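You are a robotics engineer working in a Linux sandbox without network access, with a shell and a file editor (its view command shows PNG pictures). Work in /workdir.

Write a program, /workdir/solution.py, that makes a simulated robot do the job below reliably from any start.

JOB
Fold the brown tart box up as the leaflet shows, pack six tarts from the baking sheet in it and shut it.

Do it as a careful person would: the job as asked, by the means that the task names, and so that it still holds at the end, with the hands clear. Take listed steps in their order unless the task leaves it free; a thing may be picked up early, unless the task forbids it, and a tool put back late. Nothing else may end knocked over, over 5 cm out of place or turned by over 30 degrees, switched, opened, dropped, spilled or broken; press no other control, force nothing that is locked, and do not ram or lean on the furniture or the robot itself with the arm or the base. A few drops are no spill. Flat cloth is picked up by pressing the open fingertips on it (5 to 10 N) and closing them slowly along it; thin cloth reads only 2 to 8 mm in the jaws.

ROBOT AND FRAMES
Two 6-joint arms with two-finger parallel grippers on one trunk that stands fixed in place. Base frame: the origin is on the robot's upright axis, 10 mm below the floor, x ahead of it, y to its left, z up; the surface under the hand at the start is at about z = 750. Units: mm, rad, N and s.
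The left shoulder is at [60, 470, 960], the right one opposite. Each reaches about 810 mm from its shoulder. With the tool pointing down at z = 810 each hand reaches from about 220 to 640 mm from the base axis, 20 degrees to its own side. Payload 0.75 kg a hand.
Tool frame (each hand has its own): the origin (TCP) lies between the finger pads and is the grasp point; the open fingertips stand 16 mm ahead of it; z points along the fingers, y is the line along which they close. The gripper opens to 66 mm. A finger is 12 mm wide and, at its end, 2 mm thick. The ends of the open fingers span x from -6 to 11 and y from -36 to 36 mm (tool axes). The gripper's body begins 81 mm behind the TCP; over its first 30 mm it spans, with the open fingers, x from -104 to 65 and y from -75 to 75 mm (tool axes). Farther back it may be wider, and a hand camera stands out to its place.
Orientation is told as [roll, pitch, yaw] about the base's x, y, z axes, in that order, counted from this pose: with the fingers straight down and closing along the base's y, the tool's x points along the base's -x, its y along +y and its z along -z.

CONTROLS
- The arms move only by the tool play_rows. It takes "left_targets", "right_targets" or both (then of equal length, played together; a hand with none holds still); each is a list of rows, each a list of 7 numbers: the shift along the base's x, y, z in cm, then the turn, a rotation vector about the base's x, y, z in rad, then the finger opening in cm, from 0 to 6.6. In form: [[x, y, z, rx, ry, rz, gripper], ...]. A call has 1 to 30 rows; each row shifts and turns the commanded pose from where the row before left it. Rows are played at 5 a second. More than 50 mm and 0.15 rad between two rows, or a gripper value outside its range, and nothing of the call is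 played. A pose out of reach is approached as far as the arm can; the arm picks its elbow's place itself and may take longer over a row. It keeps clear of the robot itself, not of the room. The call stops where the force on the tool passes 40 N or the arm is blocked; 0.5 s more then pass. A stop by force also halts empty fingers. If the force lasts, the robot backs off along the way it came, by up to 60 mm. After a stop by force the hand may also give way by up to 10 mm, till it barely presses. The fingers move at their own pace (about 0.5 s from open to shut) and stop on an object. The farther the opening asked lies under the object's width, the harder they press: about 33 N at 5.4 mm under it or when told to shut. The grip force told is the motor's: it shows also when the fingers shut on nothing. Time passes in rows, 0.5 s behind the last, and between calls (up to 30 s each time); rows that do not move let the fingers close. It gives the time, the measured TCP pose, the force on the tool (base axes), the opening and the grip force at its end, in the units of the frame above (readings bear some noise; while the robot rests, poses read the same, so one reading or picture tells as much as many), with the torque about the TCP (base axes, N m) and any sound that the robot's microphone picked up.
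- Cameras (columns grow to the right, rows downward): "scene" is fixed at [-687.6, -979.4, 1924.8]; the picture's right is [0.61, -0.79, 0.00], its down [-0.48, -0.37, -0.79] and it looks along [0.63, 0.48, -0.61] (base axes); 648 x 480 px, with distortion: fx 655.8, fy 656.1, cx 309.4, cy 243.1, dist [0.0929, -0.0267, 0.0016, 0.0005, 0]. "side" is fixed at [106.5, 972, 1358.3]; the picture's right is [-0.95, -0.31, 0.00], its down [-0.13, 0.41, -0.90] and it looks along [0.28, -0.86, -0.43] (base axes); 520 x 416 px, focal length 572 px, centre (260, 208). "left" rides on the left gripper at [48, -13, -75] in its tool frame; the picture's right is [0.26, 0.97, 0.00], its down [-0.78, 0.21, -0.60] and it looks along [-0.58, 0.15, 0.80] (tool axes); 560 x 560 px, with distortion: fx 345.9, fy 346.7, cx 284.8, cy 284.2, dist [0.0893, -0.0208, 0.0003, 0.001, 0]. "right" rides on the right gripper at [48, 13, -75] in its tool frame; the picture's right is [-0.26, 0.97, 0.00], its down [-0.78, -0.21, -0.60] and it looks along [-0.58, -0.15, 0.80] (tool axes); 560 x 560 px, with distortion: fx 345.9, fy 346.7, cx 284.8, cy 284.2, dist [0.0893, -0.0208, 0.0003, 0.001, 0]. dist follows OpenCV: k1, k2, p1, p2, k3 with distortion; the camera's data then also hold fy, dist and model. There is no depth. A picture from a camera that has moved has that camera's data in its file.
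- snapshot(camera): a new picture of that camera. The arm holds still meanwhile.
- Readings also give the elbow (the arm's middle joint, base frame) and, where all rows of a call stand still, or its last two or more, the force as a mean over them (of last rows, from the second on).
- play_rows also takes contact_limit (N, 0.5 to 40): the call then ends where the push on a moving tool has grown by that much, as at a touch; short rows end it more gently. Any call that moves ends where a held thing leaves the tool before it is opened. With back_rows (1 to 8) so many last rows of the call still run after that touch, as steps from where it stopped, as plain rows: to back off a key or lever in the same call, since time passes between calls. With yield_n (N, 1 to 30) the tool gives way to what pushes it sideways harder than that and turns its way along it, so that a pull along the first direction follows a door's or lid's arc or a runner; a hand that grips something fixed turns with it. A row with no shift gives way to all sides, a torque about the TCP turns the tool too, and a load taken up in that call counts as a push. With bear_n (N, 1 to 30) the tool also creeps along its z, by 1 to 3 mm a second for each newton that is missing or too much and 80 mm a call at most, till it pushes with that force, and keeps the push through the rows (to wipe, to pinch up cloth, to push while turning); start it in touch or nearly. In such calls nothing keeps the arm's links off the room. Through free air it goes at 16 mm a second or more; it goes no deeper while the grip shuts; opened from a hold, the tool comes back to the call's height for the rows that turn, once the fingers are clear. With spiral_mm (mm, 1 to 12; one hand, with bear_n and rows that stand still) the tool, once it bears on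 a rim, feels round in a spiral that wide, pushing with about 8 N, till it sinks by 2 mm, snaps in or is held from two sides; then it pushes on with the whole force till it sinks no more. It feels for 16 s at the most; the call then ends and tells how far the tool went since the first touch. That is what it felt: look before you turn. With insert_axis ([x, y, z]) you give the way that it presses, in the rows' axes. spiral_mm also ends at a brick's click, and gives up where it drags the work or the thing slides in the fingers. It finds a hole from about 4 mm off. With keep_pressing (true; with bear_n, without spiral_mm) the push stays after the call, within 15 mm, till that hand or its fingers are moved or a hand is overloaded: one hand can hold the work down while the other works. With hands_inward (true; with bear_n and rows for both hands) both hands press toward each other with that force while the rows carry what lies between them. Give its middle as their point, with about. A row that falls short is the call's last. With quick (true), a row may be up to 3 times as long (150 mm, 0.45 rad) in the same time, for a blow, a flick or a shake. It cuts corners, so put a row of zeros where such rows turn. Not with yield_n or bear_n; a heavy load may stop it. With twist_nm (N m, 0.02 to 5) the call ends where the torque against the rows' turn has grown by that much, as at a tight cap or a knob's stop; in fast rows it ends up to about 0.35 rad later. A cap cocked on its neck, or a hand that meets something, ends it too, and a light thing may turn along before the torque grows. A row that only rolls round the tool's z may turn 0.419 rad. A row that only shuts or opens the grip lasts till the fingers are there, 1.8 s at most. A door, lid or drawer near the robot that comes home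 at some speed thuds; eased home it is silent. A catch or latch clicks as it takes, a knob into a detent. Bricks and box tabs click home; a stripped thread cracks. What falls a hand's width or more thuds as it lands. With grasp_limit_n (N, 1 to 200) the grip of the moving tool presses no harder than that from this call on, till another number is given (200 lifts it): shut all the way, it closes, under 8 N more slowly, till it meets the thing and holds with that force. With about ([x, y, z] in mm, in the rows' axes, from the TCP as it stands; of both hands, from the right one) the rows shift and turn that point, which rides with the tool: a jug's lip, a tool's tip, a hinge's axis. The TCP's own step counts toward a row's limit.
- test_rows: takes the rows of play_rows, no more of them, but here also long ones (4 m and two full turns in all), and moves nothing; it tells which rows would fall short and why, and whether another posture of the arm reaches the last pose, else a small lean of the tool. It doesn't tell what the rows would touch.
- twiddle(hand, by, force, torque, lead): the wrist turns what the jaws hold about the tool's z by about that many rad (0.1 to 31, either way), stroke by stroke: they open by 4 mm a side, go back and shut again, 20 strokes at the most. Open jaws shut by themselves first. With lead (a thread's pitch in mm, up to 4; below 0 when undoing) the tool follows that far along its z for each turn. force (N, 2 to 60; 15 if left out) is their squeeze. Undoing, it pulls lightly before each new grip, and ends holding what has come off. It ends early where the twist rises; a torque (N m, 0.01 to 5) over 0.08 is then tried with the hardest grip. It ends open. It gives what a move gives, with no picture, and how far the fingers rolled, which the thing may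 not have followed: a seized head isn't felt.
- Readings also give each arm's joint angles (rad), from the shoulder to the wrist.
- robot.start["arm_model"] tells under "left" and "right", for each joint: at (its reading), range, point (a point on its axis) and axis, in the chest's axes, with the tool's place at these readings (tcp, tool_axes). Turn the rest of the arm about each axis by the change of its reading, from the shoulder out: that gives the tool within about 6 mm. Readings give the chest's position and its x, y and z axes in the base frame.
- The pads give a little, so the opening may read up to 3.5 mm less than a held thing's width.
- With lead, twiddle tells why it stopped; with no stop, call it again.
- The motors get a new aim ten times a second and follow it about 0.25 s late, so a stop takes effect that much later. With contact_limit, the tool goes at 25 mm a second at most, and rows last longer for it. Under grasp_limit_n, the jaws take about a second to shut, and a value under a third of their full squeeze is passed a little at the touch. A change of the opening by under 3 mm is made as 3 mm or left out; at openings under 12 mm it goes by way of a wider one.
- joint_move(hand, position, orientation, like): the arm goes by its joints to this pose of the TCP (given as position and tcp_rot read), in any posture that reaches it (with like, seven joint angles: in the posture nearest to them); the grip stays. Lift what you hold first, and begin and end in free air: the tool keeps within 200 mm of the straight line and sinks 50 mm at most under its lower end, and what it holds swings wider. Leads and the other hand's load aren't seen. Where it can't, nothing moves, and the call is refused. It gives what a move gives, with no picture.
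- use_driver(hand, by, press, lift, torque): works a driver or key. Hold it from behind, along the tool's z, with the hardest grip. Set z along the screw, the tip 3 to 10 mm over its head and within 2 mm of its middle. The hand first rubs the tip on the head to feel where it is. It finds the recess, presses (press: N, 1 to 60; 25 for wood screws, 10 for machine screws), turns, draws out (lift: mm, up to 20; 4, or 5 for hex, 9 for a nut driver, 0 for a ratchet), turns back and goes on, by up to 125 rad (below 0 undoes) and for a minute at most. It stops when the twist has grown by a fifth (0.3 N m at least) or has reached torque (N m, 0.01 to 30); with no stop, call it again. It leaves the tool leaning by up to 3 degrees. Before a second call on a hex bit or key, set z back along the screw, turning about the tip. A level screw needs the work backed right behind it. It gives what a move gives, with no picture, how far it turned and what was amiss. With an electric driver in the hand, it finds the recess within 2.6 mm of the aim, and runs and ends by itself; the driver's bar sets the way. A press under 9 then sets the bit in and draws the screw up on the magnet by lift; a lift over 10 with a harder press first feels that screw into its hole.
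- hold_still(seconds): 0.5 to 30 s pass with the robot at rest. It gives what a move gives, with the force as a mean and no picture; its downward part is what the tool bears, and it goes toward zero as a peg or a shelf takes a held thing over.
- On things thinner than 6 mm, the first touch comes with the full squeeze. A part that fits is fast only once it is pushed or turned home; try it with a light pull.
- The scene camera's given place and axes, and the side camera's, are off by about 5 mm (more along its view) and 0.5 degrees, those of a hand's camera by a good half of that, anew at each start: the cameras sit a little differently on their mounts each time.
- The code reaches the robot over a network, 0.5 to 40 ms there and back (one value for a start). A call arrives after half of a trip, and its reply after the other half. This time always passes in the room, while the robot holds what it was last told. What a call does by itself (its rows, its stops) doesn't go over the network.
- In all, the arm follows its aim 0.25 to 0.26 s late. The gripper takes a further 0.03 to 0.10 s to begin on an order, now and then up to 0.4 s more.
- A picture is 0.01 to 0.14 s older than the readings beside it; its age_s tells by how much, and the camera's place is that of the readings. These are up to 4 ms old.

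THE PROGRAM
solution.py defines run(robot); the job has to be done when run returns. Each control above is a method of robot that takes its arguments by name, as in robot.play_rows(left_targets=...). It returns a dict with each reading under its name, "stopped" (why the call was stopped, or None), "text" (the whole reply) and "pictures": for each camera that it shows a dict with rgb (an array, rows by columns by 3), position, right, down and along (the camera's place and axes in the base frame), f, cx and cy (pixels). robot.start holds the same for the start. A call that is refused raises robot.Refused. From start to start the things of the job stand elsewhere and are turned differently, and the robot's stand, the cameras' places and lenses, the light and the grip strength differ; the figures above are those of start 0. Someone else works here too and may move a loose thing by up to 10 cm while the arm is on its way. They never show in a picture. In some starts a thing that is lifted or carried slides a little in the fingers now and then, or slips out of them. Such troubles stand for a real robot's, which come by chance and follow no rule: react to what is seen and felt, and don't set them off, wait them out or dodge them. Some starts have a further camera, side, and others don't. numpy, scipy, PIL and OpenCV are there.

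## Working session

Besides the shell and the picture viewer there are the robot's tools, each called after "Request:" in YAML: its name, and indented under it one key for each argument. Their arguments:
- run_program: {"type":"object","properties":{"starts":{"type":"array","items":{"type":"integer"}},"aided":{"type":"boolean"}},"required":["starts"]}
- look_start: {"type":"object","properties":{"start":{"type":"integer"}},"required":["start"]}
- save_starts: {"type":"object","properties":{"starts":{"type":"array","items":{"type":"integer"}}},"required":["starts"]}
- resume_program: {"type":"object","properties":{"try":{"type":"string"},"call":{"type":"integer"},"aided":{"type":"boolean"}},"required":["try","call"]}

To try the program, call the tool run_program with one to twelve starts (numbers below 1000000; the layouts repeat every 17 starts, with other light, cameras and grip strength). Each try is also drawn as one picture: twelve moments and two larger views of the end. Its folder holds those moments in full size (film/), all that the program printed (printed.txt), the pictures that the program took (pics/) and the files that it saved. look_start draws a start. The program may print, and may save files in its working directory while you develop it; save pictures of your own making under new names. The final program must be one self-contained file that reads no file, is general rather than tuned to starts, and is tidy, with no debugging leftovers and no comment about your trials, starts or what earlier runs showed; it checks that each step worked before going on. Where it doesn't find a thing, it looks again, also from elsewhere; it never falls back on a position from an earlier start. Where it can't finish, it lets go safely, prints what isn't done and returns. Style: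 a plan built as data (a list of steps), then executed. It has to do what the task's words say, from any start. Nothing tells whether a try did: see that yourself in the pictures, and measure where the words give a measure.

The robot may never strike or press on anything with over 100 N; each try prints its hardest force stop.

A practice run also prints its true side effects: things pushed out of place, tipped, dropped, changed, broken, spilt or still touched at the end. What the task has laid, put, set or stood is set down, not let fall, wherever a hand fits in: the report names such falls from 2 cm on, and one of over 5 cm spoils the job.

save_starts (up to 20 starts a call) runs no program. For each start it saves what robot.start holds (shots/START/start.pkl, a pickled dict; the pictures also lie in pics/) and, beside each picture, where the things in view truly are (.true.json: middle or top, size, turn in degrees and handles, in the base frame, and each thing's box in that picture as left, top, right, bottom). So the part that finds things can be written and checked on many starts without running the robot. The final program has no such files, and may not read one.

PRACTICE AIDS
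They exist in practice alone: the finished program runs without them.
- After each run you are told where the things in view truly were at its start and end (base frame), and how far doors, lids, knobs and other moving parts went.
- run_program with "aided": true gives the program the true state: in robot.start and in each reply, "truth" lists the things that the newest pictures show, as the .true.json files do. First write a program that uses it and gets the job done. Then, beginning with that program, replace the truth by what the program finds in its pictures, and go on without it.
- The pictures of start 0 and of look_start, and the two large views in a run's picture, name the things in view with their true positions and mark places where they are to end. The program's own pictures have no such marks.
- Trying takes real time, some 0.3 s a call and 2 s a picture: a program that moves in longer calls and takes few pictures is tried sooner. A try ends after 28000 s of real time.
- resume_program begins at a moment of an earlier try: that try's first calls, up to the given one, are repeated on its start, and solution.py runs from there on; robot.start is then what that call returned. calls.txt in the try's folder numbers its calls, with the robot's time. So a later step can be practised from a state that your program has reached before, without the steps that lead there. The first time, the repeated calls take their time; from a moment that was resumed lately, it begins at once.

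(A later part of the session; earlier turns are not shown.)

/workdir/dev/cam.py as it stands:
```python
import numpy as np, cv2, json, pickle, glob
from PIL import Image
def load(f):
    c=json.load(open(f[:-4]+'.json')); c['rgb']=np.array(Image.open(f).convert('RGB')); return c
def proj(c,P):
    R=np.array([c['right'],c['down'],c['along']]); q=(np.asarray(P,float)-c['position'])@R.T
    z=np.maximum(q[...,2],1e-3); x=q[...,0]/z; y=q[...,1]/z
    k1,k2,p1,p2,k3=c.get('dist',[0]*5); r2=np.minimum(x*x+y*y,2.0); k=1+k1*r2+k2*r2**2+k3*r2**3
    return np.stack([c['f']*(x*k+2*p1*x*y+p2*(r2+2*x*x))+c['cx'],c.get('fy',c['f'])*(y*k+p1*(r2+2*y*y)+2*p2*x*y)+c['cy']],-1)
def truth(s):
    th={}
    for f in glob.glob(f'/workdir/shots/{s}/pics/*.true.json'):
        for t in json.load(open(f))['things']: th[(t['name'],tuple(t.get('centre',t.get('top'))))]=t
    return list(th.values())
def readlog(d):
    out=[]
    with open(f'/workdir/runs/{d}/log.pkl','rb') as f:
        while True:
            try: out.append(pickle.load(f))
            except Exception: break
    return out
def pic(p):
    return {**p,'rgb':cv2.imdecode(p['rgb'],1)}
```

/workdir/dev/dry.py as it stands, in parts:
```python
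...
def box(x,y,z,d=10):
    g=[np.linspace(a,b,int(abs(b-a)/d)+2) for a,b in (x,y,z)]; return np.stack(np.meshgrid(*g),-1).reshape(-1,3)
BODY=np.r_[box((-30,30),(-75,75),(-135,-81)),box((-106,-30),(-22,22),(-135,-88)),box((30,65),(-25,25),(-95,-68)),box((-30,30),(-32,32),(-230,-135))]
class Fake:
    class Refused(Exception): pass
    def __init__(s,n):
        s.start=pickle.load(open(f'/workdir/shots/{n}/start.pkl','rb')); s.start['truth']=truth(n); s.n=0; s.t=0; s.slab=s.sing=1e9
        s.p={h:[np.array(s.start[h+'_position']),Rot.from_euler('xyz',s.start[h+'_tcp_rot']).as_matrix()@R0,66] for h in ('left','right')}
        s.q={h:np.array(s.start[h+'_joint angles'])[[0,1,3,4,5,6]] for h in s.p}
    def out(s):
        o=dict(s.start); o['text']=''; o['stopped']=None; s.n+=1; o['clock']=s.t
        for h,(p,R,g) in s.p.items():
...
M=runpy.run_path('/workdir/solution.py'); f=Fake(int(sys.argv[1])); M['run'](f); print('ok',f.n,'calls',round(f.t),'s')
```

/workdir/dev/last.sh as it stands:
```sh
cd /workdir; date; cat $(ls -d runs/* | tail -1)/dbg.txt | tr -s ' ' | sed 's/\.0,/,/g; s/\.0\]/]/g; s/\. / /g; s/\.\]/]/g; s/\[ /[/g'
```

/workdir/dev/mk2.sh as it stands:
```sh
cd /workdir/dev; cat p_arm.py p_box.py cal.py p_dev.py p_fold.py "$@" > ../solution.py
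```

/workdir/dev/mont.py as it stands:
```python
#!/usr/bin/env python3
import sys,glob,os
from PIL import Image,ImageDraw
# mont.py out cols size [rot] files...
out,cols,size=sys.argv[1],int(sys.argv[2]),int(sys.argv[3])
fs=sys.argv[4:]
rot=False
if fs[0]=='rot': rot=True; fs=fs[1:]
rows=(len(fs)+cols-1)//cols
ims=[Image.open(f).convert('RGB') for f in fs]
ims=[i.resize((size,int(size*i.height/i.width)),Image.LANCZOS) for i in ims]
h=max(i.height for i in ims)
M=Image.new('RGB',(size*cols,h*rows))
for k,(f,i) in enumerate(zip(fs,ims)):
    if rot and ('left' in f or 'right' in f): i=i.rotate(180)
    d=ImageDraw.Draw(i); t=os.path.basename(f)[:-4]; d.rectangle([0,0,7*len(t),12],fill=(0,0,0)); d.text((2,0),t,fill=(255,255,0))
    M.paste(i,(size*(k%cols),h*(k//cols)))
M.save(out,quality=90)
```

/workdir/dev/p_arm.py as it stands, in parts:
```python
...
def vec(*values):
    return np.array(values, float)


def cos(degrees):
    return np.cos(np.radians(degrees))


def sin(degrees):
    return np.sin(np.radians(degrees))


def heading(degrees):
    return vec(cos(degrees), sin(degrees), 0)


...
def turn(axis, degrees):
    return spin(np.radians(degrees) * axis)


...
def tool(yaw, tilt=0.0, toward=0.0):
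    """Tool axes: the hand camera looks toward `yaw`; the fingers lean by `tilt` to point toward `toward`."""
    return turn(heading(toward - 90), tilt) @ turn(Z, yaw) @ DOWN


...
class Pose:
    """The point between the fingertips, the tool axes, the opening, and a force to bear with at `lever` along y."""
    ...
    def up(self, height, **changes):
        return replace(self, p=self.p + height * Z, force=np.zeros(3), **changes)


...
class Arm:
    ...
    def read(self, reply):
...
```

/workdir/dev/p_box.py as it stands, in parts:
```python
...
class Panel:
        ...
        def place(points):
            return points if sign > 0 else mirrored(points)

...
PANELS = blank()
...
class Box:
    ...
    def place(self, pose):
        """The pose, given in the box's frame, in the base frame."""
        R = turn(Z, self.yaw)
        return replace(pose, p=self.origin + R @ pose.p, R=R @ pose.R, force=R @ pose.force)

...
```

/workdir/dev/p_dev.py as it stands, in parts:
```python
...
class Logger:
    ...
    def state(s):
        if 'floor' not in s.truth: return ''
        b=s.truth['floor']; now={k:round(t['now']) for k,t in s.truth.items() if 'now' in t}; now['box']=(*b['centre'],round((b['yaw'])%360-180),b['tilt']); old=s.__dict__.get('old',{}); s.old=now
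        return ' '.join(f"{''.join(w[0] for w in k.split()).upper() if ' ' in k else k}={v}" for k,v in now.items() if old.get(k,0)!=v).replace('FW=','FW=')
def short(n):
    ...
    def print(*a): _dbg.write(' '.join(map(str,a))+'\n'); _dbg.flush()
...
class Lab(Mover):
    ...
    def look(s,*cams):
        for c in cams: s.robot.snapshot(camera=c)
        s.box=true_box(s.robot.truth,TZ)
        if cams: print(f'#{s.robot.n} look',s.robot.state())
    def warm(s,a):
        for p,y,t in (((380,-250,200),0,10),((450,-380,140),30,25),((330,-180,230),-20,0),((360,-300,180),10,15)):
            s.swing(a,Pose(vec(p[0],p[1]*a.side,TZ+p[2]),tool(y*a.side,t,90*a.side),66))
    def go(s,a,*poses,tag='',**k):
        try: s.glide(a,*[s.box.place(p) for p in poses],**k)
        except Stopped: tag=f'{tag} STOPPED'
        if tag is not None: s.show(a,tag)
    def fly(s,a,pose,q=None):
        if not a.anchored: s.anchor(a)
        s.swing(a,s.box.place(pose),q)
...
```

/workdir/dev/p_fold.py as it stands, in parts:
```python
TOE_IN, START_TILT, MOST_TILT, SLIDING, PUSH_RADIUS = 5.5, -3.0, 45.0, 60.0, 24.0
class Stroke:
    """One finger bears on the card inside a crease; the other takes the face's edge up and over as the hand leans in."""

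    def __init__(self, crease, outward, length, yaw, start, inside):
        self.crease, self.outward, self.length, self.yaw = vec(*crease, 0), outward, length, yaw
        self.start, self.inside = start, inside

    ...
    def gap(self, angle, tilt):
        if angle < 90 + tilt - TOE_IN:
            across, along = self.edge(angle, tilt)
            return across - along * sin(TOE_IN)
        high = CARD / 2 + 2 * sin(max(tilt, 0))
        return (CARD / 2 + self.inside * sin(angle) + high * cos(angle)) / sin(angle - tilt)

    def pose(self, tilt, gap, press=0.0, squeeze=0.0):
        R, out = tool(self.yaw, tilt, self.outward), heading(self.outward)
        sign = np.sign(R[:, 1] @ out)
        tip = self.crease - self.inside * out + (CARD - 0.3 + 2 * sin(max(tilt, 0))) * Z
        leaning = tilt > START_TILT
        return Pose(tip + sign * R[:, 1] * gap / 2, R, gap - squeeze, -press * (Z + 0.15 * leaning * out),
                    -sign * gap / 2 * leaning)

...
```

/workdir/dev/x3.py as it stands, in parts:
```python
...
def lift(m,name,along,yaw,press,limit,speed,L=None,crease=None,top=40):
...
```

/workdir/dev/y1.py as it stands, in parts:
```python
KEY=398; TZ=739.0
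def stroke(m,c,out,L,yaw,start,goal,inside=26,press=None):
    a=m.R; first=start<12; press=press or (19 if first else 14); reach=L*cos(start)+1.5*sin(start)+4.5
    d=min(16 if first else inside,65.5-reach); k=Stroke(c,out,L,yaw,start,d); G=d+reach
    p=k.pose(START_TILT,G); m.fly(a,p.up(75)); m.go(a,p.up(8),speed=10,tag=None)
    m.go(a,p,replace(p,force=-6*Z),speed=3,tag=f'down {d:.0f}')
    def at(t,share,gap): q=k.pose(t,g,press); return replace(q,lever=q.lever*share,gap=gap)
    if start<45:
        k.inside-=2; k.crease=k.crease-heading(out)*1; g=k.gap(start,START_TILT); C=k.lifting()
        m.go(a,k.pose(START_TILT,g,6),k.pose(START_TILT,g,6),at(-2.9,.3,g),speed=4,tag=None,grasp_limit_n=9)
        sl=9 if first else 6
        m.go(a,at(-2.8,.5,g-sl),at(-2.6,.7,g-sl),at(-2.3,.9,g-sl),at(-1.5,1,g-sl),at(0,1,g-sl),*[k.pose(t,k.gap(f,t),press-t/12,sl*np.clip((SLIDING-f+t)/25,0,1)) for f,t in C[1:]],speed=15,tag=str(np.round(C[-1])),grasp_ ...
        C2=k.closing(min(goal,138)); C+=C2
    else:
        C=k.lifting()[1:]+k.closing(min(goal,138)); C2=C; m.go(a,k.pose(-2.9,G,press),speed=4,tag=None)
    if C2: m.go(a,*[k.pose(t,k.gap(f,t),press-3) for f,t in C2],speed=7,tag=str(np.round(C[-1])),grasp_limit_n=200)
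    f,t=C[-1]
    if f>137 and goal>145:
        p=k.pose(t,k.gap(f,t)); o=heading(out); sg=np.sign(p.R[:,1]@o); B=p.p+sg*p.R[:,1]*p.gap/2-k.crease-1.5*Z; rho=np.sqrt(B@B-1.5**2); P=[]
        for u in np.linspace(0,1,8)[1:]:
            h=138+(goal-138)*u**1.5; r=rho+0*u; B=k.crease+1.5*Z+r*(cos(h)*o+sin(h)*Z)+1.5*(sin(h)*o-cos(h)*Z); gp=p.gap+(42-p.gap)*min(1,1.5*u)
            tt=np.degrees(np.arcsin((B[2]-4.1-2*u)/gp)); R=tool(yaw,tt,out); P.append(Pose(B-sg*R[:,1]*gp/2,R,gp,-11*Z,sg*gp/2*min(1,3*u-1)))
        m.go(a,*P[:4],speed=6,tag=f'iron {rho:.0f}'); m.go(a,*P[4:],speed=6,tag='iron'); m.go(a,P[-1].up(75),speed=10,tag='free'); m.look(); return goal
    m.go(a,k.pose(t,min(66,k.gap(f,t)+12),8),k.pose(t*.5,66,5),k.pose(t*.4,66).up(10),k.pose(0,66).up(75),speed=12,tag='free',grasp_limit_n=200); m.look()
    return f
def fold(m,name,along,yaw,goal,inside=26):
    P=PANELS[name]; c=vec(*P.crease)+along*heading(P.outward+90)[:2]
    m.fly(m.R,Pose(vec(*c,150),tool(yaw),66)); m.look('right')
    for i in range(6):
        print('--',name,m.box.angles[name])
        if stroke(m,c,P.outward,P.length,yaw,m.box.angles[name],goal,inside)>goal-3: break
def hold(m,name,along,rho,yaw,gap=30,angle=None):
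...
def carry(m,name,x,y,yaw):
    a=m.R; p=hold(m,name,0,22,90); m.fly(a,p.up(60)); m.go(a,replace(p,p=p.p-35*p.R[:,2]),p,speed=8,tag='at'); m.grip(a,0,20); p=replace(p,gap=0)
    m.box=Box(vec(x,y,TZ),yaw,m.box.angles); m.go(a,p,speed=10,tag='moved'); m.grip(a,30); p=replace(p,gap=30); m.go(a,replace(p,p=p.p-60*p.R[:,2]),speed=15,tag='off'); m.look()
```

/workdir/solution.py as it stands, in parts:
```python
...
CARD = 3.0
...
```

```bash
cd /workdir/dev && tail -2 ../runs/023_start5/calls.txt | cut -c1-150
python3 - <<'E'
s=open('y1.py').read()
s=s.replace("reach=L*cos(start)+1.5*sin(start)+4.5","reach=L*cos(start)+1.5*sin(start)+5; tuck=min(L*sin(start)*.148+3.5,L*sin(start)*.5); reach-=tuck")
s=s.replace("p=k.pose(START_TILT,G); m.fly(a,p.up(75)); m.go(a,p.up(8),speed=10,tag=None)\n    m.go(a,p,","p=k.pose(START_TILT,G); w=replace(p,p=p.p+tuck*heading(out)); m.fly(a,w.up(75)); m.go(a,w.up(max(7,L*sin(start)*.5)),speed=10,tag=None)\n    m.go(a,p.up(2),p,")
a=s.index("    if f>137 and goal>145"); b=s.index("    m.go(a,k.pose(t,min(66,k.gap(f,t)+12),8)")
s=s[:a]+s[b:]
s=s.replace("min(goal,138)","goal")
s=s.replace("m.go(a,k.pose(t,min(66,k.gap(f,t)+12),8),k.pose(t*.5,66,5),k.pose(t*.4,66).up(10),k.pose(0,66).up(75)","back=[k.pose(u,k.gap(h,u),8) for h,u in C[::-2] if 110<h<f-5] if f>145 else [k.pose(t,min(66,k.gap(f,t)+12),8)]; t=max(t,30)\n    m.go(a,*back,k.pose(t*.5,66,5),k.pose(t*.4,66).up(10),k.pose(0,66).up(75)")
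s+='''
def ear(m,name,A=(27,-33),end=133,lean=12,press=14,flip=False):
    a=m.R; sx=1 if 'far' in name else -1; sy=1 if 'front' in name else -1; H=vec(*PANELS[name].crease,0); ea,eb=-sx*X,sy*Y
    Lr=turn(Y,sx*lean); tipA=H+A[0]*ea+A[1]*eb+3*Z; A=vec(*A)
    def pose(d,gap,press=0):
        v=sin(d)*ea+cos(d)*eb; o=np.degrees(np.arctan2(v[1],v[0])); R=Lr@tool(o+sg*90,8+lean*max(0,-sin(d)),o); s=np.sign(R[:,1]@v)
        return Pose(tipA+s*R[:,1]*gap/2,R,gap,-press*Z,-s*gap/2)
    v=sin(5)*ea+cos(5)*eb; mid=np.degrees(np.arctan2(v[1],v[0])); w=m.box.place(Pose(H,np.eye(3),0)).p-a.shoulder; az=np.degrees(np.arctan2(w[1],w[0]))
    sg=max((1,-1),key=lambda s:cos(mid+s*90+m.box.yaw-az))
    path=[(-48,66),(-25,62),(-5,52),(12,38),(28,22),(end-90,7)]
    p=pose(*path[0]); m.fly(a,p.up(130)); m.look('right'); m.go(a,replace(p,p=p.p-70*p.R[:,2]*[1,0,1]),p.up(6),speed=10,tag=None); m.go(a,p,pose(*path[0],press),speed=3,tag='down')
    fine=lambda P:[pose(*(np.array(P[i])*(1-u)+np.array(P[i+1])*u),press) for i in range(len(P)-1) for u in (.34,.67,1)]
    m.go(a,*fine(path[:4]),speed=9,tag='half'); m.go(a,*fine(path[3:]),speed=9,tag='end')
    q=pose(20,45); m.go(a,pose(30,35,press/2),q.up(6),q.up(130),speed=12,tag='free'); m.look('right')
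'''
open('y1.py','w').write(s)
E
cat > x5.py <<'E'
def run(robot):
    m=Lab(robot); m.warm(m.R)
    m.fly(m.R,Pose(vec(0,0,150),tool(90),66)); m.look('right')
    carry(m,'far side',420,-200,0)
    for n in ('far front ear','near front ear','far back ear','near back ear'): print('--',n); ear(m,n)
    fold(m,'near wing',0,90,180,48)
    fold(m,'far wing',0,90,180,48)
    fold(m,'flap',0,0,180,48)
    m.look('right','scene')
E
sh mk2.sh y1.py x5.py; sed -i 's/s.start\[.truth.\]=truth(n);/s.start["truth"]=TR(n);/' dry.py; python3 - <<'E'
s=open('/workdir/dev/dry.py').read()
s=s.replace("class Fake:","""def TR(n):
    if len(sys.argv)<3: return truth(n)
    from cam import readlog
    T={}
    for _,_,o in readlog(sys.argv[2])[:int(sys.argv[3])+1 if len(sys.argv)>3 else None]:
        for t in o.get('truth',[]): T[t['name']]=t
    return list(T.values())
class Fake:""")
open('/workdir/dev/dry.py','w').write(s)
E
python3 dry.py 5 023_start5 | tail
```

```text
163 361.6 s snapshot
164 361.7 s snapshotTraceback (most recent call last):
  File "/workdir/dev/dry.py", line 51, in <module>
    M=runpy.run_path('/workdir/solution.py'); f=Fake(int(sys.argv[1])); M['run'](f); print('ok',f.n,'calls',round(f.t),'s')
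                                                                        ~~~~~~~~^^^
  File "/workdir/solution.py", line 498, in run
    carry(m,'far side',420,-200,0)
    ~~~~~^^^^^^^^^^^^^^^^^^^^^^^^^
  File "/workdir/solution.py", line 480, in carry
    m.box=Box(vec(x,y,TZ),yaw,m.box.angles); m.go(a,p,speed=10,tag='moved'); m.grip(a,30); p=replace(p,gap=30); m.go(a,replace(p,p=p.p-60*p.R[:,2]),speed=15,tag='off'); m.look()
                                             ~~~~^^^^^^^^^^^^^^^^^^^^^^^^^^
  File "/workdir/solution.py", line 384, in go
    try: s.glide(a,*[s.box.place(p) for p in poses],**k)
         ~~~~~~~^^^^^^^^^^^^^^^^^^^^^^^^^^^^^^^^^^^^^^^^
  File "/workdir/solution.py", line 242, in glide
    path += arm.line(start, pose, path[-1][0], speed)
            ~~~~~~~~^^^^^^^^^^^^^^^^^^^^^^^^^^^^^^^^^
  File "/workdir/solution.py", line 188, in line
    before, q = q, self.solve(pose, q)
                   ~~~~~~~~~~^^^^^^^^^
  File "/workdir/solution.py", line 130, in solve
    return self.joints(pose.p - TCP_TO_TIPS * pose.R[:, 2] - self.shift, pose.R, near) - self.offsets
           ~~~~~~~~~~~^^^^^^^^^^^^^^^^^^^^^^^^^^^^^^^^^^^^^^^^^^^^^^^^^^^^^^^^^^^^^^^^
  File "/workdir/solution.py", line 112, in joints
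    raise Unreachable
<run_path>.Unreachable
```

```bash
cd /workdir/dev && sed -i "s/p=hold(m,name,0,22,90);/p=hold(m,name,0,22,90,45,85);/; s/m.grip(a,30); p=replace(p,gap=30)/m.grip(a,45); p=replace(p,gap=45)/" y1.py && sed -i "s/420,-200,0/405,-205,0/" x5.py && sh mk2.sh y1.py x5.py; python3 dry.py 5 023_start5 2>&1 | tail -8
```

```text
call 61 slab 103 pitch 0.05
call 62 slab 105 pitch 0.03
call 63 slab 104 pitch 0.0
call 64 slab 136 pitch 0.04
ok 74 calls 169 s
```

```bash
cd /workdir/dev && python3 - <<'E'
s=open('p_fold.py').read()
s=s.replace("yaw, start, inside):","yaw, start, inside, lean=0.0):").replace("self.start, self.inside = start, inside","self.start, self.inside, self.lean = start, inside, lean")
s=s.replace("""        sign = np.sign(R[:, 1] @ out)
        tip = self.crease - self.inside * out + (CARD - 0.3 + 2 * sin(max(tilt, 0))) * Z
""","""        sign = np.sign(R[:, 1] @ out)
        tip = self.crease - self.inside * out + (CARD - 0.3 + 2 * sin(max(tilt, 0))) * Z
        tip, R = tip - 6 * abs(sin(self.lean)) * R[:, 2], R @ turn(Y, -self.lean)
""")
open('p_fold.py','w').write(s)
s=open('y1.py').read()
s=s.replace("inside=26,press=None)","inside=26,lean=0,press=None)").replace("k=Stroke(c,out,L,yaw,start,d)","k=Stroke(c,out,L,yaw,start,d,lean)").replace("goal,inside=26):","goal,inside=26,lean=0):").replace("goal,inside)>","goal,inside,lean)>")
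open('y1.py','w').write(s)
E
sed -i "s/'far wing',0,90,180,48/'far wing',0,90,180,48,20/" x5.py; sh mk2.sh y1.py x5.py; python3 dry.py 5 023_start5 2>&1 | tail -8; python3 -c "
import runpy;M=runpy.run_path('/workdir/solution.py');print(M['Stroke']((0,0),0,40,90,60,20,20).pose(0,50).R[:,2])"
```

```text
call 61 slab 130 pitch 0.02
call 64 slab 130 pitch 0.01
ok 73 calls 167 s
[ 0.    0.34 -0.94]
```

Request:
resume_program:
  try: "023_start5"
  call: 164
  aided: true

```text
start 5: the program ran to its end; ended at 530 s after 77 calls; force stops 2, the hardest at 47 N; side effects: none; picture: runs/024_start5/film.png
truly, at the start (base frame, mm): brown tart box middle [398.0, -130.0, 742.0], turned -178.0 degrees; tart middle [463.0, 313.0, 754.0], turned 78.0 degrees; brown tart box inside top [398.0, -132.0, 743.0], turned -178.0 degrees; tart middle [568.0, 272.0, 754.0], turned 41.0 degrees; tart middle [594.0, 202.0, 754.0], turned -33.0 degrees; tart middle [543.0, 341.0, 754.0], turned 115.0 degrees; tart middle [515.0, 173.0, 754.0], turned -70.0 degrees; tart middle [489.0, 243.0, 754.0], turned 4.0 degrees; brown tart box front wall middle [395.0, -23.0, 742.0], turned to -0.0 degrees (shut 90.0, open 0.0); brown tart box wall top middle [394.0, 6.0, 742.0], turned to -0.0 degrees (shut 90.0, open 0.0); brown tart box inner wall middle [393.0, 34.0, 742.0], turned to -0.0 degrees (shut 90.0, open 0.0); brown tart box right front ear middle [263.0, -27.0, 742.0], turned to -0.0 degrees (shut 90.0, open 0.0); brown tart box right side middle [266.0, -134.0, 742.0], turned to 0.0 degrees (shut 90.0, open 0.0); baking sheet middle [529.0, 257.0, 745.0], turned 20.0 degrees; brown tart box left front ear middle [527.0, -19.0, 742.0], turned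 to -0.0 degrees (shut 90.0, open 0.0); brown tart box left side middle [530.0, -126.0, 742.0], turned to 0.0 degrees (shut 90.0, open 0.0)
truly, at the end (base frame, mm): brown tart box middle [371.0, -223.0, 742.0], turned 178.0 degrees; tart middle [463.0, 313.0, 754.0], turned 78.0 degrees; brown tart box inside top [371.0, -224.0, 743.0], turned 178.0 degrees; tart middle [568.0, 272.0, 754.0], turned 41.0 degrees; tart middle [594.0, 202.0, 754.0], turned -33.0 degrees; tart middle [543.0, 341.0, 754.0], turned 115.0 degrees; tart middle [515.0, 173.0, 754.0], turned -70.0 degrees; tart middle [489.0, 243.0, 754.0], turned 4.0 degrees; brown tart box lid flap middle [360.0, -507.0, 763.0], turned to 92.0 degrees (shut 90.0, open 0.0); brown tart box lid middle [363.0, -432.0, 742.0], turned to 0.0 degrees (shut 90.0, open 0.0); brown tart box right lid wing middle [260.0, -431.0, 761.0], turned to 89.3 degrees (shut 90.0, open 0.0); brown tart box left lid wing middle [472.0, -439.0, 760.0], turned to 67.8 degrees (shut 90.0, open 0.0); brown tart box back wall middle [367.0, -330.0, 742.0], turned to -0.0 degrees (shut 90.0, open 0.0); brown tart box right back ear middle [272.0, -305.0, 777.0], turned to 73.5 degrees (shut 90.0, open 0.0); brown tart box left back ear middle [494.0, -334.0, 756.0], turned to -1.3 degrees (shut 90.0, open 0.0); brown tart box right side middle [252.0, -218.0, 764.0], turned to 60.6 degrees (shut 90.0, open 0.0)
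truly, parts that move: brown tart box front wall turns from 90 (shut) to 0 (open) degrees: -0 at the start, -0 to 0.1 on the way, 0.1 at the end; brown tart box wall top turns from 90 (shut) to 0 (open) degrees: -0 at the start, -0 to -0 on the way, -0 at the end; brown tart box inner wall turns from 90 (shut) to 0 (open) degrees: -0 at the start, -0 to -0 on the way, -0 at the end; brown tart box right front ear turns from 90 (shut) to 0 (open) degrees: -0 at the start, -1.6 to 129.4 on the way, 71.5 at the end; brown tart box right side turns from 90 (shut) to 0 (open) degrees: 0 at the start, 0 to 132.4 on the way, 60.6 at the end; brown tart box left front ear turns from 90 (shut) to 0 (open) degrees: -0 at the start, -1.7 to -0 on the way, -1.2 at the end; brown tart box left side turns from 90 (shut) to 0 (open) degrees: 0 at the start, 0 to 128.6 on the way, 34.7 at the end; brown tart box right back ear turns from 90 (shut) to 0 (open) degrees: 0 at the start, -1.5 to 136.4 on the way, 73.5 at the end
```

```bash
sh /workdir/dev/last.sh
```

```text
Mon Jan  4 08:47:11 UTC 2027
#8 look FS=65 FW=68 NS=66 flap=67 NW=71 box=(362, -226, 742, -2, 0)
#10 r at [108.5 0.6 23.6] e [0.2 0.6 0.2] F [2 0 4] g 44.9/45 0.0 
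#12 r moved [106.6 -0.1 23.4] e [-1.7 -0.1 -0.1] F [-11 -6 2] g 2.1/0 19.7 FS=84 box=(403, -205, 742, 0, 0)
#14 r off [113.1 0 81.1] e [-0.5 0 -2.1] F [1 1 -6] g 44.7/45 0.1 FS=65
-- far front ear
#16 look 
#18 r down [105.8 66.5 8 ] e [1.4 0.2 0.5] F [3 2 18] g 65.7/66 0.3 FS=12 FFE=-1 box=(384, -218, 742, 4, 0)
#19 r half [76.9 63.4 6.1] e [0.7 -0.2 -0.3] F [3 3 18] g 36.3/38 0.0 FS=34 FFE=-2 box=(386, -217, 742, 5, 0)
#20 r end [77.2 48.3 4 ] e [-0 0.6 -0 ] F [-10 -3 19] g 5.7/7 0.0 NS=65 box=(385, -216, 742, 5, 0)
#21 r free [72.3 66.8 136.6] e [-0.3 0.6 -1.1] F [1 1 -6] g 45.1/45 0.0 box=(387, -218, 742, 4, 0)
#22 look 
-- near front ear
#24 look 
#26 r down [-106.2 66.5 9 ] e [-1.8 0.2 1.5] F [-0 -1 20] g 65.5/66 0.1 NS=51 NFE=-2 box=(398, -220, 742, 2, 0)
#27 r half [-75.7 60.5 8.2] e [0.5 -3.1 1.8] F [2 1 20] g 38.4/38 1.1 NS=67 NFE=98 box=(395, -222, 742, 0, 0)
#28 TEXT stopped in row 9 (right hand): the held thing left the tool; the commanded pose is now the measured one
#29 r end [-74.8 46.6 5.6] e [2.4 -1.1 1.6] F [0 -1 22] g 7.6/7 0.0 NS=63 NFE=129 box=(387, -224, 742, 2, 0)
#30 r free [-73.1 64.7 135.3] e [-0.5 -1.4 -2.3] F [0 0 -5] g 45.4/45 0.0 FFE=-1 NFE=72 box=(384, -227, 742, 3, 0)
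#31 look 
-- far back ear
#34 look 
#36 r down [104 -67.2 7.7] e [-0.3 -0.8 0.2] F [2 0 20] g 65.9/66 0.0 FS=21 FBE=-1
#37 r half [75.4 -64.5 6.5] e [-0.7 -0.9 0.1] F [-10 -4 16] g 37.4/38 0.2 FS=34 FBE=-2 box=(385, -229, 742, 3, 0)
#38 r end [76.6 -49.5 4.1] e [-0.6 -1.8 0.2] F [-9 -4 18] g 5.7/7 0.0 box=(386, -230, 742, 2, 0)
#39 r free [72.5 -66.7 138.4] e [-0.1 -0.5 0.8] F [1 0 -6] g 45.1/45 0.1 FBE=-1 box=(388, -227, 742, 3, 0)
#40 look 
-- near back ear
#42 look 
#44 r down [-106.5 -67.4 8.5] e [-2.1 -1.1 1 ] F [-2 -2 22] g 65.5/66 0.0 NS=51 NBE=-2 box=(398, -222, 742, 5, 0)
#45 r half [-76.5 -61.9 7.9] e [-0.4 1.7 1.5] F [-5 -3 20] g 37.8/38 0.0 NS=67 NBE=95 box=(396, -222, 742, 6, 0)
#46 TEXT stopped in row 9 (right hand): the held thing left the tool; the commanded pose is now the measured one
#47 r end [-75.6 -50.1 5.4] e [1.6 -2.4 1.4] F [-4 -7 21] g 5.9/7 0.1 NS=61 NBE=136 box=(391, -221, 742, 6, 0)
#48 r free [-72.7 -65.7 136.4] e [-0.1 0.5 -1.3] F [0 -1 -6] g 44.9/45 0.1 NBE=74 box=(389, -218, 742, 6, 0)
#49 look 
#52 look 
-- near wing 71.1
#55 r down 48 [-80.1 -224.2 1.5] e [3.5 -0.2 0.3] F [-4 1 3] g 58.8/59 0.0 box=(390, -217, 742, 6, 0)
#57 r [180 5] [-60 -224.6 3.8] e [-6.8 -0.6 1 ] F [-3 -1 22] g 20.2/-2 33.1 NW=172 box=(395, -216, 742, 7, 0)
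#58 r free [-88 -223.6 77.3] e [-0.8 0.4 -0.4] F [7 -1 -3] g 65.9/66 0.0 NW=90 box=(391, -217, 742, 6, 0)
#60 look 
-- far wing 67.5
#63 r down 48 [84.5 -224.7 3.8] e [-0.5 -0.7 0.6] F [-1 -0 17] g 60.5/61 0.0 
#65 TEXT stopped in row 16 (right hand): the force on the tool passed its limit at 45 N (the readings are from after the stop); the commanded pose is now the m
#65 r [180 5] STOPPED [74 -246.7 13.9] e [0 0 0] F [-3 1 3] g 57.3/57 0.1 FS=35 FW=91 NW=89 box=(393, -236, 742, 4, 0)
#66 TEXT stopped in row 13 (right hand): the force on the tool passed its limit at 47 N (the readings are from after the stop); the commanded pose is now the m
#66 r free STOPPED [63.9 -239.9 9.2] e [0 0 0] F [-1 0 3] g 30.7/31 0.0 FW=68 box=(372, -229, 742, -1, 0)
#69 look box=(370, -229, 742, -2, 0)
-- flap 67.2
#72 r down 48 [-3 -269 0.7] e [-3 -0.7 -0.3] F [2 -1 14] g 61.5/62 0.0 
#74 r [180 5] [-2.8 -242.3 4.4] e [-2.8 -5.7 1.6] F [3 -6 18] g 18.9/-2 33.2 flap=172 box=(371, -219, 742, -2, 0)
#75 r free [-0 -270.7 78 ] e [-0 -0.1 0.3] F [0 0 -6] g 65.9/66 0.1 flap=92 box=(371, -223, 742, -2, 0)
#77 look 
```

```bash
cd /workdir/dev
python3 - <<'E'
s=open('y1.py').read()
s=s.replace("end=133,lean=12","end=133,lean=0").replace("tool(o+sg*90,8+","tool(o+sg*90,6+").replace("path=[(-48,66),(-25,62)","path=[(-80,66),(-25,64)").replace("(end-90,7)","(end-90,9)").replace("replace(p,p=p.p-70*p.R[:,2]*[1,0,1])","p.up(60)").replace("v=sin(5)*ea+cos(5)*eb","v=sin(-18)*ea+cos(-18)*eb")
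s=s.replace("""def fold(m,name,along,yaw,goal,inside=26,lean=0):""","""def inner(m,n=1):
    for i in range(n):
        m.fly(m.R,Pose(vec(-20,120,120),tool(0),66)); m.look('right'); A=m.box.angles; t=A['wall top']+A['inner wall']; print('-- inner',t)
        stroke(m,vec(-20,132.7),90,54.1,0,t*.94,80)
def fold(m,name,along,yaw,goal,inside=26,lean=0):""")
open('y1.py','w').write(s)
s=open('p_dev.py').read()
s=s.replace("""''.join(w[0] for w in k.split()).upper() if ' ' in k else k""","""{'front wall':'c1','wall top':'c2','inner wall':'c3','back wall':'c4'}.get(k) or (''.join(w[0] for w in k.split()).upper() if ' ' in k else k)""").replace("""f"{{'front""","""f"{ {'front""")
open('p_dev.py','w').write(s)
E
cat > x5.py <<'E'
def run(robot):
    m=Lab(robot); m.warm(m.R)
    m.fly(m.R,Pose(vec(0,0,150),tool(90),66)); m.look('right')
    carry(m,'far side',405,-205,0)
    for n in ('far front ear','near front ear','far back ear','near back ear'): print('--',n); ear(m,n)
    fold(m,'near wing',0,90,176,48)
    fold(m,'far wing',0,90,176,48,-20)
    fold(m,'flap',0,0,176,48)
    m.fly(m.R,Pose(vec(0,0,150),tool(90),66)); m.look('right')
    carry(m,'far side',405,-235,0)
    inner(m,2)
    m.look('right','scene')
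E
sh mk2.sh y1.py x5.py; python3 dry.py 5 023_start5 2>&1 | tail -8
```

```text
ok 97 calls 215 s
```

Request:
resume_program:
  try: "023_start5"
  call: 164
  aided: true

```text
start 5: the program ran to its end; ended at 584 s after 96 calls; force stops 0; side effects: none; picture: runs/025_start5/film.png
truly, at the start (base frame, mm): brown tart box middle [398.0, -130.0, 742.0], turned -178.0 degrees; tart middle [463.0, 313.0, 754.0], turned 78.0 degrees; brown tart box inside top [398.0, -132.0, 743.0], turned -178.0 degrees; tart middle [568.0, 272.0, 754.0], turned 41.0 degrees; tart middle [594.0, 202.0, 754.0], turned -33.0 degrees; tart middle [543.0, 341.0, 754.0], turned 115.0 degrees; tart middle [515.0, 173.0, 754.0], turned -70.0 degrees; tart middle [489.0, 243.0, 754.0], turned 4.0 degrees; brown tart box front wall middle [395.0, -23.0, 742.0], turned to -0.0 degrees (shut 90.0, open 0.0); brown tart box wall top middle [394.0, 6.0, 742.0], turned to -0.0 degrees (shut 90.0, open 0.0); brown tart box inner wall middle [393.0, 34.0, 742.0], turned to -0.0 degrees (shut 90.0, open 0.0); brown tart box right front ear middle [263.0, -27.0, 742.0], turned to -0.0 degrees (shut 90.0, open 0.0); brown tart box right side middle [266.0, -134.0, 742.0], turned to 0.0 degrees (shut 90.0, open 0.0); baking sheet middle [529.0, 257.0, 745.0], turned 20.0 degrees; brown tart box left front ear middle [527.0, -19.0, 742.0], turned to -0.0 degrees (shut 90.0, open 0.0); brown tart box left side middle [530.0, -126.0, 742.0], turned to 0.0 degrees (shut 90.0, open 0.0)
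truly, at the end (base frame, mm): brown tart box middle [412.0, -245.0, 742.0], turned -178.0 degrees; tart middle [463.0, 313.0, 754.0], turned 78.0 degrees; brown tart box inside top [412.0, -247.0, 743.0], turned -178.0 degrees; tart middle [568.0, 272.0, 754.0], turned 41.0 degrees; tart middle [594.0, 202.0, 754.0], turned -33.0 degrees; tart middle [543.0, 341.0, 754.0], turned 115.0 degrees; tart middle [515.0, 173.0, 754.0], turned -70.0 degrees; tart middle [489.0, 243.0, 754.0], turned 4.0 degrees; brown tart box inner wall middle [406.0, -83.0, 751.0], turned to -1.0 degrees (shut 90.0, open 0.0); brown tart box wall top middle [407.0, -110.0, 743.0], turned to 17.8 degrees (shut 90.0, open 0.0); brown tart box front wall middle [408.0, -138.0, 742.0], turned to -0.0 degrees (shut 90.0, open 0.0); brown tart box right front ear middle [312.0, -161.0, 778.0], turned to 69.0 degrees (shut 90.0, open 0.0); brown tart box left front ear middle [503.0, -148.0, 775.0], turned to 58.8 degrees (shut 90.0, open 0.0); brown tart box right side middle [292.0, -250.0, 763.0], turned to 57.7 degrees (shut 90.0, open 0.0); brown tart box left side middle [529.0, -241.0, 765.0], turned to 65.6 degrees (shut 90.0, open 0.0); brown tart box right back ear middle [317.0, -341.0, 777.0], turned to 61.4 degrees (shut 90.0, open 0.0)
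truly, parts that move: brown tart box front wall turns from 90 (shut) to 0 (open) degrees: -0 at the start, -0 to 0.1 on the way, -0 at the end; brown tart box wall top turns from 90 (shut) to 0 (open) degrees: -0 at the start, -0 to 44.7 on the way, 17.8 at the end; brown tart box inner wall turns from 90 (shut) to 0 (open) degrees: -0 at the start, -1.3 to 14.7 on the way, -1 at the end; brown tart box right front ear turns from 90 (shut) to 0 (open) degrees: -0 at the start, -0 to 139 on the way, 69 at the end; brown tart box right side turns from 90 (shut) to 0 (open) degrees: 0 at the start, 0 to 83.9 on the way, 57.7 at the end; brown tart box left front ear turns from 90 (shut) to 0 (open) degrees: -0 at the start, -0 to 120.3 on the way, 58.8 at the end; brown tart box left side turns from 90 (shut) to 0 (open) degrees: 0 at the start, 0 to 83.8 on the way, 65.6 at the end; brown tart box left back ear turns from 90 (shut) to 0 (open) degrees: -0 at the start, -0 to 126.3 on the way, 62.2 at the end
```

```bash
sh /workdir/dev/last.sh | grep -v 'look $'
```

```text
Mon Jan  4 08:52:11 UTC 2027
#8 look FS=65 FW=68 NS=66 flap=67 NW=71 box=(362, -226, 742, -2, 0)
#10 r at [107.7 -0.6 22.3] e [-0.6 -0.6 -1.1] F [2 2 3] g 44.9/45 0.1 
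#12 r moved [106.8 -1.3 22.4] e [-1.5 -1.3 -1 ] F [-12 -6 1] g 2.1/0 20.2 FS=84 box=(403, -203, 742, 0, 0)
#14 r off [112.8 -0.4 81.5] e [-0.7 -0.4 -1.7] F [0 0 -5] g 44.7/45 0.1 FS=65
-- far front ear
#16 look NS=65
#18 r down [111.8 51.8 6.7] e [0 0.9 0.3] F [-4 -3 20] g 65.5/66 0.0 
#19 r half [74.8 67.2 5.4] e [-0.7 3.5 0.4] F [8 8 10] g 36.5/38 0.1 FS=79 FFE=86 box=(401, -206, 742, 0, 0)
#20 r end [72.6 53.8 3.6] e [-3.7 5.3 0.1] F [-9 -3 16] g 8.0/9 0.0 FS=68 FFE=120 box=(401, -207, 742, 1, 0)
#21 r free [71.5 66.5 136.3] e [-0.3 0.3 1 ] F [0 1 -6] g 45.1/45 0.0 FS=56 FFE=60 box=(407, -212, 742, -1, 0)
-- near front ear
#26 r down [-111.8 50.4 6.5] e [-0 -0.5 0.1] F [1 2 17] g 65.7/66 0.0 
#27 r half [-72.7 62.7 5.3] e [2.8 -1 0.3] F [3 1 13] g 37.0/38 0.0 FFE=59 c2=1 NS=84 NFE=87 box=(411, -224, 742, -7, 0)
#28 r end [-73.6 47.4 3.6] e [2.7 -1 0.2] F [3 1 13] g 8.4/9 7.2 NS=67 NFE=139 box=(411, -223, 742, -8, 0)
#29 r free [-71.6 66.1 135.3] e [0.1 -0.1 -0.1] F [1 1 -6] g 45.4/45 0.0 NS=64 NFE=70 box=(407, -227, 742, -7, 0)
-- far back ear
#34 r down [112.6 -50.7 6.6] e [0.9 0.2 0.2] F [-1 0 19] g 65.9/66 0.1 
#35 r half [75.8 -68.4 5.4] e [0.3 -4.7 0.4] F [-10 -8 20] g 39.7/38 0.1 FS=80 FBE=87 box=(407, -228, 742, -7, 0)
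#36 r end [75.7 -53.3 3.4] e [-0.6 -4.8 -0.1] F [-12 -9 20] g 7.3/9 0.0 FS=68 FBE=126 box=(407, -229, 742, -7, 0)
#37 r free [72.3 -66.3 136.5] e [0.5 -0.1 1.2] F [0 -0 -5] g 45.1/45 0.0 FS=58 FBE=63 box=(412, -222, 742, -6, 0)
-- near back ear
#42 r down [-111.7 -50.9 6.4] e [0 0 -0.1] F [3 2 17] g 65.7/66 0.1 
#43 r half [-73.5 -67.2 5.3] e [2 -3.5 0.3] F [-4 -7 19] g 39.5/38 0.0 NS=82 NBE=87 box=(412, -223, 742, -6, 0)
#44 r end [-72.6 -53.1 3.6] e [3.7 -4.7 0.2] F [6 1 12] g 8.8/9 0.1 FBE=62 NS=69 NBE=124 box=(412, -224, 742, -6, 0)
#45 r free [-70.8 -67.2 136.3] e [0.9 -1 1 ] F [1 0 -6] g 44.9/45 0.1 NS=58 NBE=62 NFE=69 box=(408, -215, 742, -7, 0)
-- near wing 71.1
#51 r down 48 [-79.3 -223.7 1.4] e [4.3 0.3 0.3] F [-4 -1 6] g 59.0/59 0.6 box=(409, -215, 742, -7, 0)
#53 r [176 9] [-67.1 -225.6 8.1] e [-6.1 -1.6 4.1] F [-6 -1 38] g 19.5/14 33.1 NW=146 box=(413, -214, 742, -5, 0)
#54 r free [-87.5 -224.6 77.7] e [-0.3 -0.6 -0 ] F [6 1 -4] g 65.7/66 0.0 NW=79 box=(412, -215, 742, -5, 0)
-- far wing 67.5
#59 r down 48 [83.7 -223.7 1.9] e [-1.3 0.3 -1.2] F [-0 -0 12] g 61.5/61 0.0 
#61 r [176 9] [60.4 -222.8 5.1] e [-0.3 1.2 -1 ] F [-3 -2 9] g 16.8/14 9.3 FW=172 box=(409, -213, 742, -6, 0)
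#62 r free [88.2 -223.7 82 ] e [1 0.3 2.3] F [-1 -0 -5] g 65.7/66 0.0 FW=91 box=(408, -214, 742, -6, 0)
-- flap 67.2
#67 r down 48 [-1.8 -268.6 0.8] e [-1.8 -0.2 -0.3] F [1 -2 12] g 61.7/62 0.0 
#69 r [176 9] [-2 -247.4 4.9] e [-2 -2.9 0.8] F [4 -3 16] g 14.7/14 3.8 flap=172 box=(409, -212, 742, -6, 0)
#70 r free [1.6 -271.1 78.3] e [1.6 -0.5 0.6] F [-1 0 -6] g 65.9/66 0.1 flap=91 box=(409, -214, 742, -6, 0)
#74 r at [109.1 -1.5 22.9] e [0.8 -1.5 -0.5] F [2 1 4] g 44.9/45 0.0 FS=50 box=(396, -215, 742, -5, 0)
#76 r moved [109.5 -1.7 24.2] e [1.2 -1.7 0.8] F [14 7 -5] g 2.1/0 17.2 FS=84 box=(406, -233, 742, -2, 0)
#78 r off [114.2 -1.2 83.6] e [0.7 -1.2 0.5] F [-0 0 -6] g 44.7/45 0.0 FS=66
#80 look NBE=61
-- inner 0.7
#83 r down 7 [-20.6 159.1 2.4] e [-0.6 0.4 1.4] F [-5 -5 15] g 65.1/66 0.1 
#85 r [49 41] [-22.2 146.9 21.5] e [-2.2 -1.1 -0.6] F [4 9 18] g 54.4/46 6.4 c2=31 c3=15 box=(409, -237, 742, 0, 0)
#86 r free [-20.6 159.6 76.8] e [-0.6 -0.4 -0.9] F [-7 -9 2] g 65.9/66 0.2 c2=10 c3=-1 box=(409, -239, 742, 0, 0)
-- inner 8.399999999999999
#91 r down 10 [-20.6 155.6 2.1] e [-0.6 0.6 1.2] F [-2 -1 16] g 65.3/66 0.1 
#93 r [62 44] [-22.1 142.3 22.6] e [-2.1 -1 -0.5] F [4 9 17] g 54.6/46 6.4 c2=45 c3=14 box=(412, -245, 742, 2, 0)
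#94 r free [-20.2 156.8 76.2] e [-0.2 0.5 -1.5] F [-8 -9 0] g 65.5/66 0.0 c2=18 c3=-1
```

```bash
cd /workdir/dev
tail -1 ../runs/025_start5/calls.txt; cat >> y1.py <<'E'
def chain(c1,c2,c3):
    d=lambda f:vec(0,cos(f),sin(f)); p2=vec(0,81.6,1.5)+51.1*d(c1); p3=p2+6.7*d(c1+c2); return p2,p3,p3+47.4*d(c1+c2+c3),d
def press_floor(m,a,x,y,yaw,tilt,toward,press=20):
    p=Pose(vec(x,y,3+6*sin(tilt)),tool(yaw,tilt,toward),8); m.fly(a,p.up(90)); m.go(a,p.up(6),speed=12,tag=None); m.go(a,p,replace(p,force=-press*Z),speed=4,tag='hold'); return p
def spatula(x,c,s,tilt,yaw=0):
    _,_,E,d=chain(*c); f=sum(c); R=tool(yaw,tilt,-90); sg=np.sign(R[1,1]); tip=E+1.5*d(f-90)-s*d(max(f,90-tilt-5.5))+x*X
    return Pose(tip-sg*R[:,1]*33,R,66)
E
cat > x6.py <<'E'
def run(robot):
    m=Lab(robot); m.warm(m.R); m.warm(m.L)
    m.fly(m.R,Pose(vec(0,0,150),tool(90),66)); m.look('right')
    carry(m,'far side',395,-190,0)
    h=press_floor(m,m.R,10,-45,90,20,90)
    a=m.L; x=-20; p=spatula(x,(0,18,-1),19,45); print(p.p)
    m.fly(a,replace(p,p=p.p+vec(0,25,70))); m.look('left'); m.go(a,replace(p,p=p.p+vec(0,25,0)),p,speed=6,tag='under')
    for c1s in ((10,20,30),(40,50,60),(70,80,90),(100,110),(120,)):
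        m.go(a,*[spatula(x,(c,30,8),19,45) for c in c1s],speed=7,tag=str(c1s[-1]))
    m.look('left','right')
    m.go(a,*[spatula(x,(c,30,8),19,45) for c in (100,80,60,40)],spatula(x,(30,30,8),0,45),spatula(x,(30,30,8),0,45).up(70),speed=12,tag='back')
    m.look('left','right','scene')
E
sh mk2.sh y1.py x6.py; python3 dry.py 5 025_start5 2>&1 | tail -8
```

```text
260 584.4 s snapshot
    before, q = q, self.solve(pose, q)
                   ~~~~~~~~~~^^^^^^^^^
  File "/workdir/solution.py", line 130, in solve
    return self.joints(pose.p - TCP_TO_TIPS * pose.R[:, 2] - self.shift, pose.R, near) - self.offsets
           ~~~~~~~~~~~^^^^^^^^^^^^^^^^^^^^^^^^^^^^^^^^^^^^^^^^^^^^^^^^^^^^^^^^^^^^^^^^
  File "/workdir/solution.py", line 125, in joints
    raise Unreachable
<run_path>.Unreachable
```

```bash
cd /workdir/dev && python3 dry.py 5 025_start5 2>&1 | grep -A1 'in run'; tail -3 /tmp/dry/dbg.txt
```

```text
  File "/workdir/solution.py", line 515, in run
    m.go(a,*[spatula(x,(c,30,8),19,45) for c in c1s],speed=7,tag=str(c1s[-1]))
#25 l 30 [-19.9 117.6  82.4] e [ 0.1 -0.3  0.5] F [0. 0. 0.] g 66.0/66 0.0 
#26 TEXT 
#26 l 60 [-19.9  81.  104.8] e [ 0.1 -0.4  0.7] F [0. 0. 0.] g 66.0/66 0.0 
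```

Request:
resume_program:
  try: "025_start5"
  call: 260
  aided: true

```text
start 5: the program ran to its end; ended at 651 s after 35 calls; force stops 0; side effects: tart box is still touched; picture: runs/026_start5/film.png
truly, at the start (base frame, mm): brown tart box middle [398.0, -130.0, 742.0], turned -178.0 degrees; tart middle [463.0, 313.0, 754.0], turned 78.0 degrees; brown tart box inside top [398.0, -132.0, 743.0], turned -178.0 degrees; tart middle [568.0, 272.0, 754.0], turned 41.0 degrees; tart middle [594.0, 202.0, 754.0], turned -33.0 degrees; tart middle [543.0, 341.0, 754.0], turned 115.0 degrees; tart middle [515.0, 173.0, 754.0], turned -70.0 degrees; tart middle [489.0, 243.0, 754.0], turned 4.0 degrees; brown tart box front wall middle [395.0, -23.0, 742.0], turned to -0.0 degrees (shut 90.0, open 0.0); brown tart box wall top middle [394.0, 6.0, 742.0], turned to -0.0 degrees (shut 90.0, open 0.0); brown tart box inner wall middle [393.0, 34.0, 742.0], turned to -0.0 degrees (shut 90.0, open 0.0); brown tart box right front ear middle [263.0, -27.0, 742.0], turned to -0.0 degrees (shut 90.0, open 0.0); brown tart box right side middle [266.0, -134.0, 742.0], turned to 0.0 degrees (shut 90.0, open 0.0); baking sheet middle [529.0, 257.0, 745.0], turned 20.0 degrees; brown tart box left front ear middle [527.0, -19.0, 742.0], turned to -0.0 degrees (shut 90.0, open 0.0); brown tart box left side middle [530.0, -126.0, 742.0], turned to 0.0 degrees (shut 90.0, open 0.0)
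truly, at the end (base frame, mm): brown tart box middle [408.0, -207.0, 742.0], turned 178.0 degrees; tart middle [463.0, 313.0, 754.0], turned 78.0 degrees; brown tart box inside top [408.0, -208.0, 743.0], turned 178.0 degrees; tart middle [568.0, 272.0, 754.0], turned 41.0 degrees; tart middle [594.0, 202.0, 754.0], turned -33.0 degrees; tart middle [543.0, 341.0, 754.0], turned 115.0 degrees; tart middle [515.0, 173.0, 754.0], turned -70.0 degrees; tart middle [489.0, 243.0, 754.0], turned 4.0 degrees; brown tart box back wall middle [404.0, -314.0, 742.0], turned to 0.2 degrees (shut 90.0, open 0.0); brown tart box left back ear middle [502.0, -301.0, 776.0], turned to 62.2 degrees (shut 90.0, open 0.0); brown tart box inner wall middle [412.0, -82.0, 811.0], turned to 1.5 degrees (shut 90.0, open 0.0); brown tart box right back ear middle [307.0, -295.0, 776.0], turned to 61.3 degrees (shut 90.0, open 0.0); brown tart box left side middle [527.0, -211.0, 764.0], turned to 60.6 degrees (shut 90.0, open 0.0); brown tart box wall top middle [412.0, -91.0, 784.0], turned to 19.8 degrees (shut 90.0, open 0.0); brown tart box right side middle [289.0, -203.0, 764.0], turned to 60.4 degrees (shut 90.0, open 0.0); brown tart box front wall middle [411.0, -109.0, 761.0], turned to 49.9 degrees (shut 90.0, open 0.0)
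truly, parts that move: brown tart box front wall turns from 90 (shut) to 0 (open) degrees: -0 at the start, -0 to 96.6 on the way, 49.9 at the end; brown tart box wall top turns from 90 (shut) to 0 (open) degrees: -0 at the start, -0 to 44.7 on the way, 19.8 at the end; brown tart box inner wall turns from 90 (shut) to 0 (open) degrees: -0 at the start, -1.3 to 14.7 on the way, 1.5 at the end; brown tart box right front ear turns from 90 (shut) to 0 (open) degrees: -0 at the start, -0 to 139 on the way, 112.3 at the end; brown tart box right side turns from 90 (shut) to 0 (open) degrees: 0 at the start, 0 to 83.9 on the way, 60.4 at the end; brown tart box left front ear turns from 90 (shut) to 0 (open) degrees: -0 at the start, -0 to 120.3 on the way, 58.8 at the end; brown tart box left side turns from 90 (shut) to 0 (open) degrees: 0 at the start, 0 to 83.8 on the way, 60.6 at the end; brown tart box left back ear turns from 90 (shut) to 0 (open) degrees: -0 at the start, -0 to 126.3 on the way, 62.2 at the end
```

```bash
sh /workdir/dev/last.sh | grep -v 'look $'; ls /workdir/runs/026_start5/pics | tail -8
```

```text
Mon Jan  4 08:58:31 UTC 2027
#12 look c3=-1 c2=18 NFE=69 FFE=59 NS=58 FS=66 NBE=61 FBE=62 FW=91 flap=90 NW=79 box=(412, -245, 742, 2, 0)
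#14 r at [109.3 -1 24 ] e [1 -1 0.6] F [2 1 2] g 44.5/45 0.0 
#16 r moved [108.3 0.7 24.7] e [-0 0.7 1.3] F [-11 -7 2] g 2.1/0 19.4 FS=84 box=(394, -189, 743, 0, 0)
#18 r off [113.9 -0.7 81.3] e [0.4 -0.7 -1.9] F [1 0 -5] g 45.1/45 0.0 FS=66 box=(394, -189, 742, 0, 0)
#21 r hold [9.4 -46.4 5.5] e [-0.6 -1.4 0.4] F [-1 1 26] g 8.2/8 0.0 
[-20 146.84 27.24]
#24 l under [-20.9 146.5 27.2] e [-0.9 -0.3 -0 ] F [-5 7 4] g 65.9/66 0.0 
#25 l 30 [-19.3 122.6 72.9] e [0.7 4.7 -9.1] F [-1 2 -8] g 65.9/66 0.0 c3=6 c2=34 c1=21 box=(395, -189, 742, 0, 0)
#26 l 60 [-17.8 83.5 102.7] e [2.2 2.1 -1.5] F [-8 11 1] g 65.9/66 0.1 c2=33 c1=56 FS=58
#27 l 90 [-11.8 42.2 106.8] e [8.2 3.6 1.7] F [-9 13 2] g 65.9/66 0.0 c2=32 c1=86 NFE=95
#28 l 110 [-2.1 19.9 104 ] e [17.9 7.5 10.5] F [-13 28 11] g 64.5/66 0.2 c1=95 NFE=110 FS=60 box=(401, -198, 742, -1, 0)
#29 l 120 [6.9 10.4 102.6] e [26.9 9.2 18.1] F [-13 30 14] g 64.3/66 0.1 c1=97 NFE=112 FS=61 box=(408, -207, 742, -2, 0)
#32 l back [-19 125 166.3] e [1 -0 -3.3] F [1 -2 -6] g 65.9/66 0.1 c3=2 c2=20 c1=50 NS=60
342_right.json
342_right.png
345_left.json
345_left.png
346_right.json
346_right.png
347_scene.json
347_scene.png
```

```bash
cd /workdir/runs/026_start5/pics && ls | grep png | tail -7 && python3 /workdir/dev/mont.py /tmp/m.png 3 460 341_left.png 342_right.png 347_scene.png; tail -8 ../calls.txt
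```

```text
322_right.png
334_left.png
341_left.png
342_right.png
345_left.png
346_right.png
347_scene.png
288 645.5 s play_rows
289 646.6 s play_rows
290 646.6 s snapshot
291 646.6 s snapshot
292 651.0 s play_rows
293 651.0 s snapshot
294 651.0 s snapshot
295 651.0 s snapshot
```

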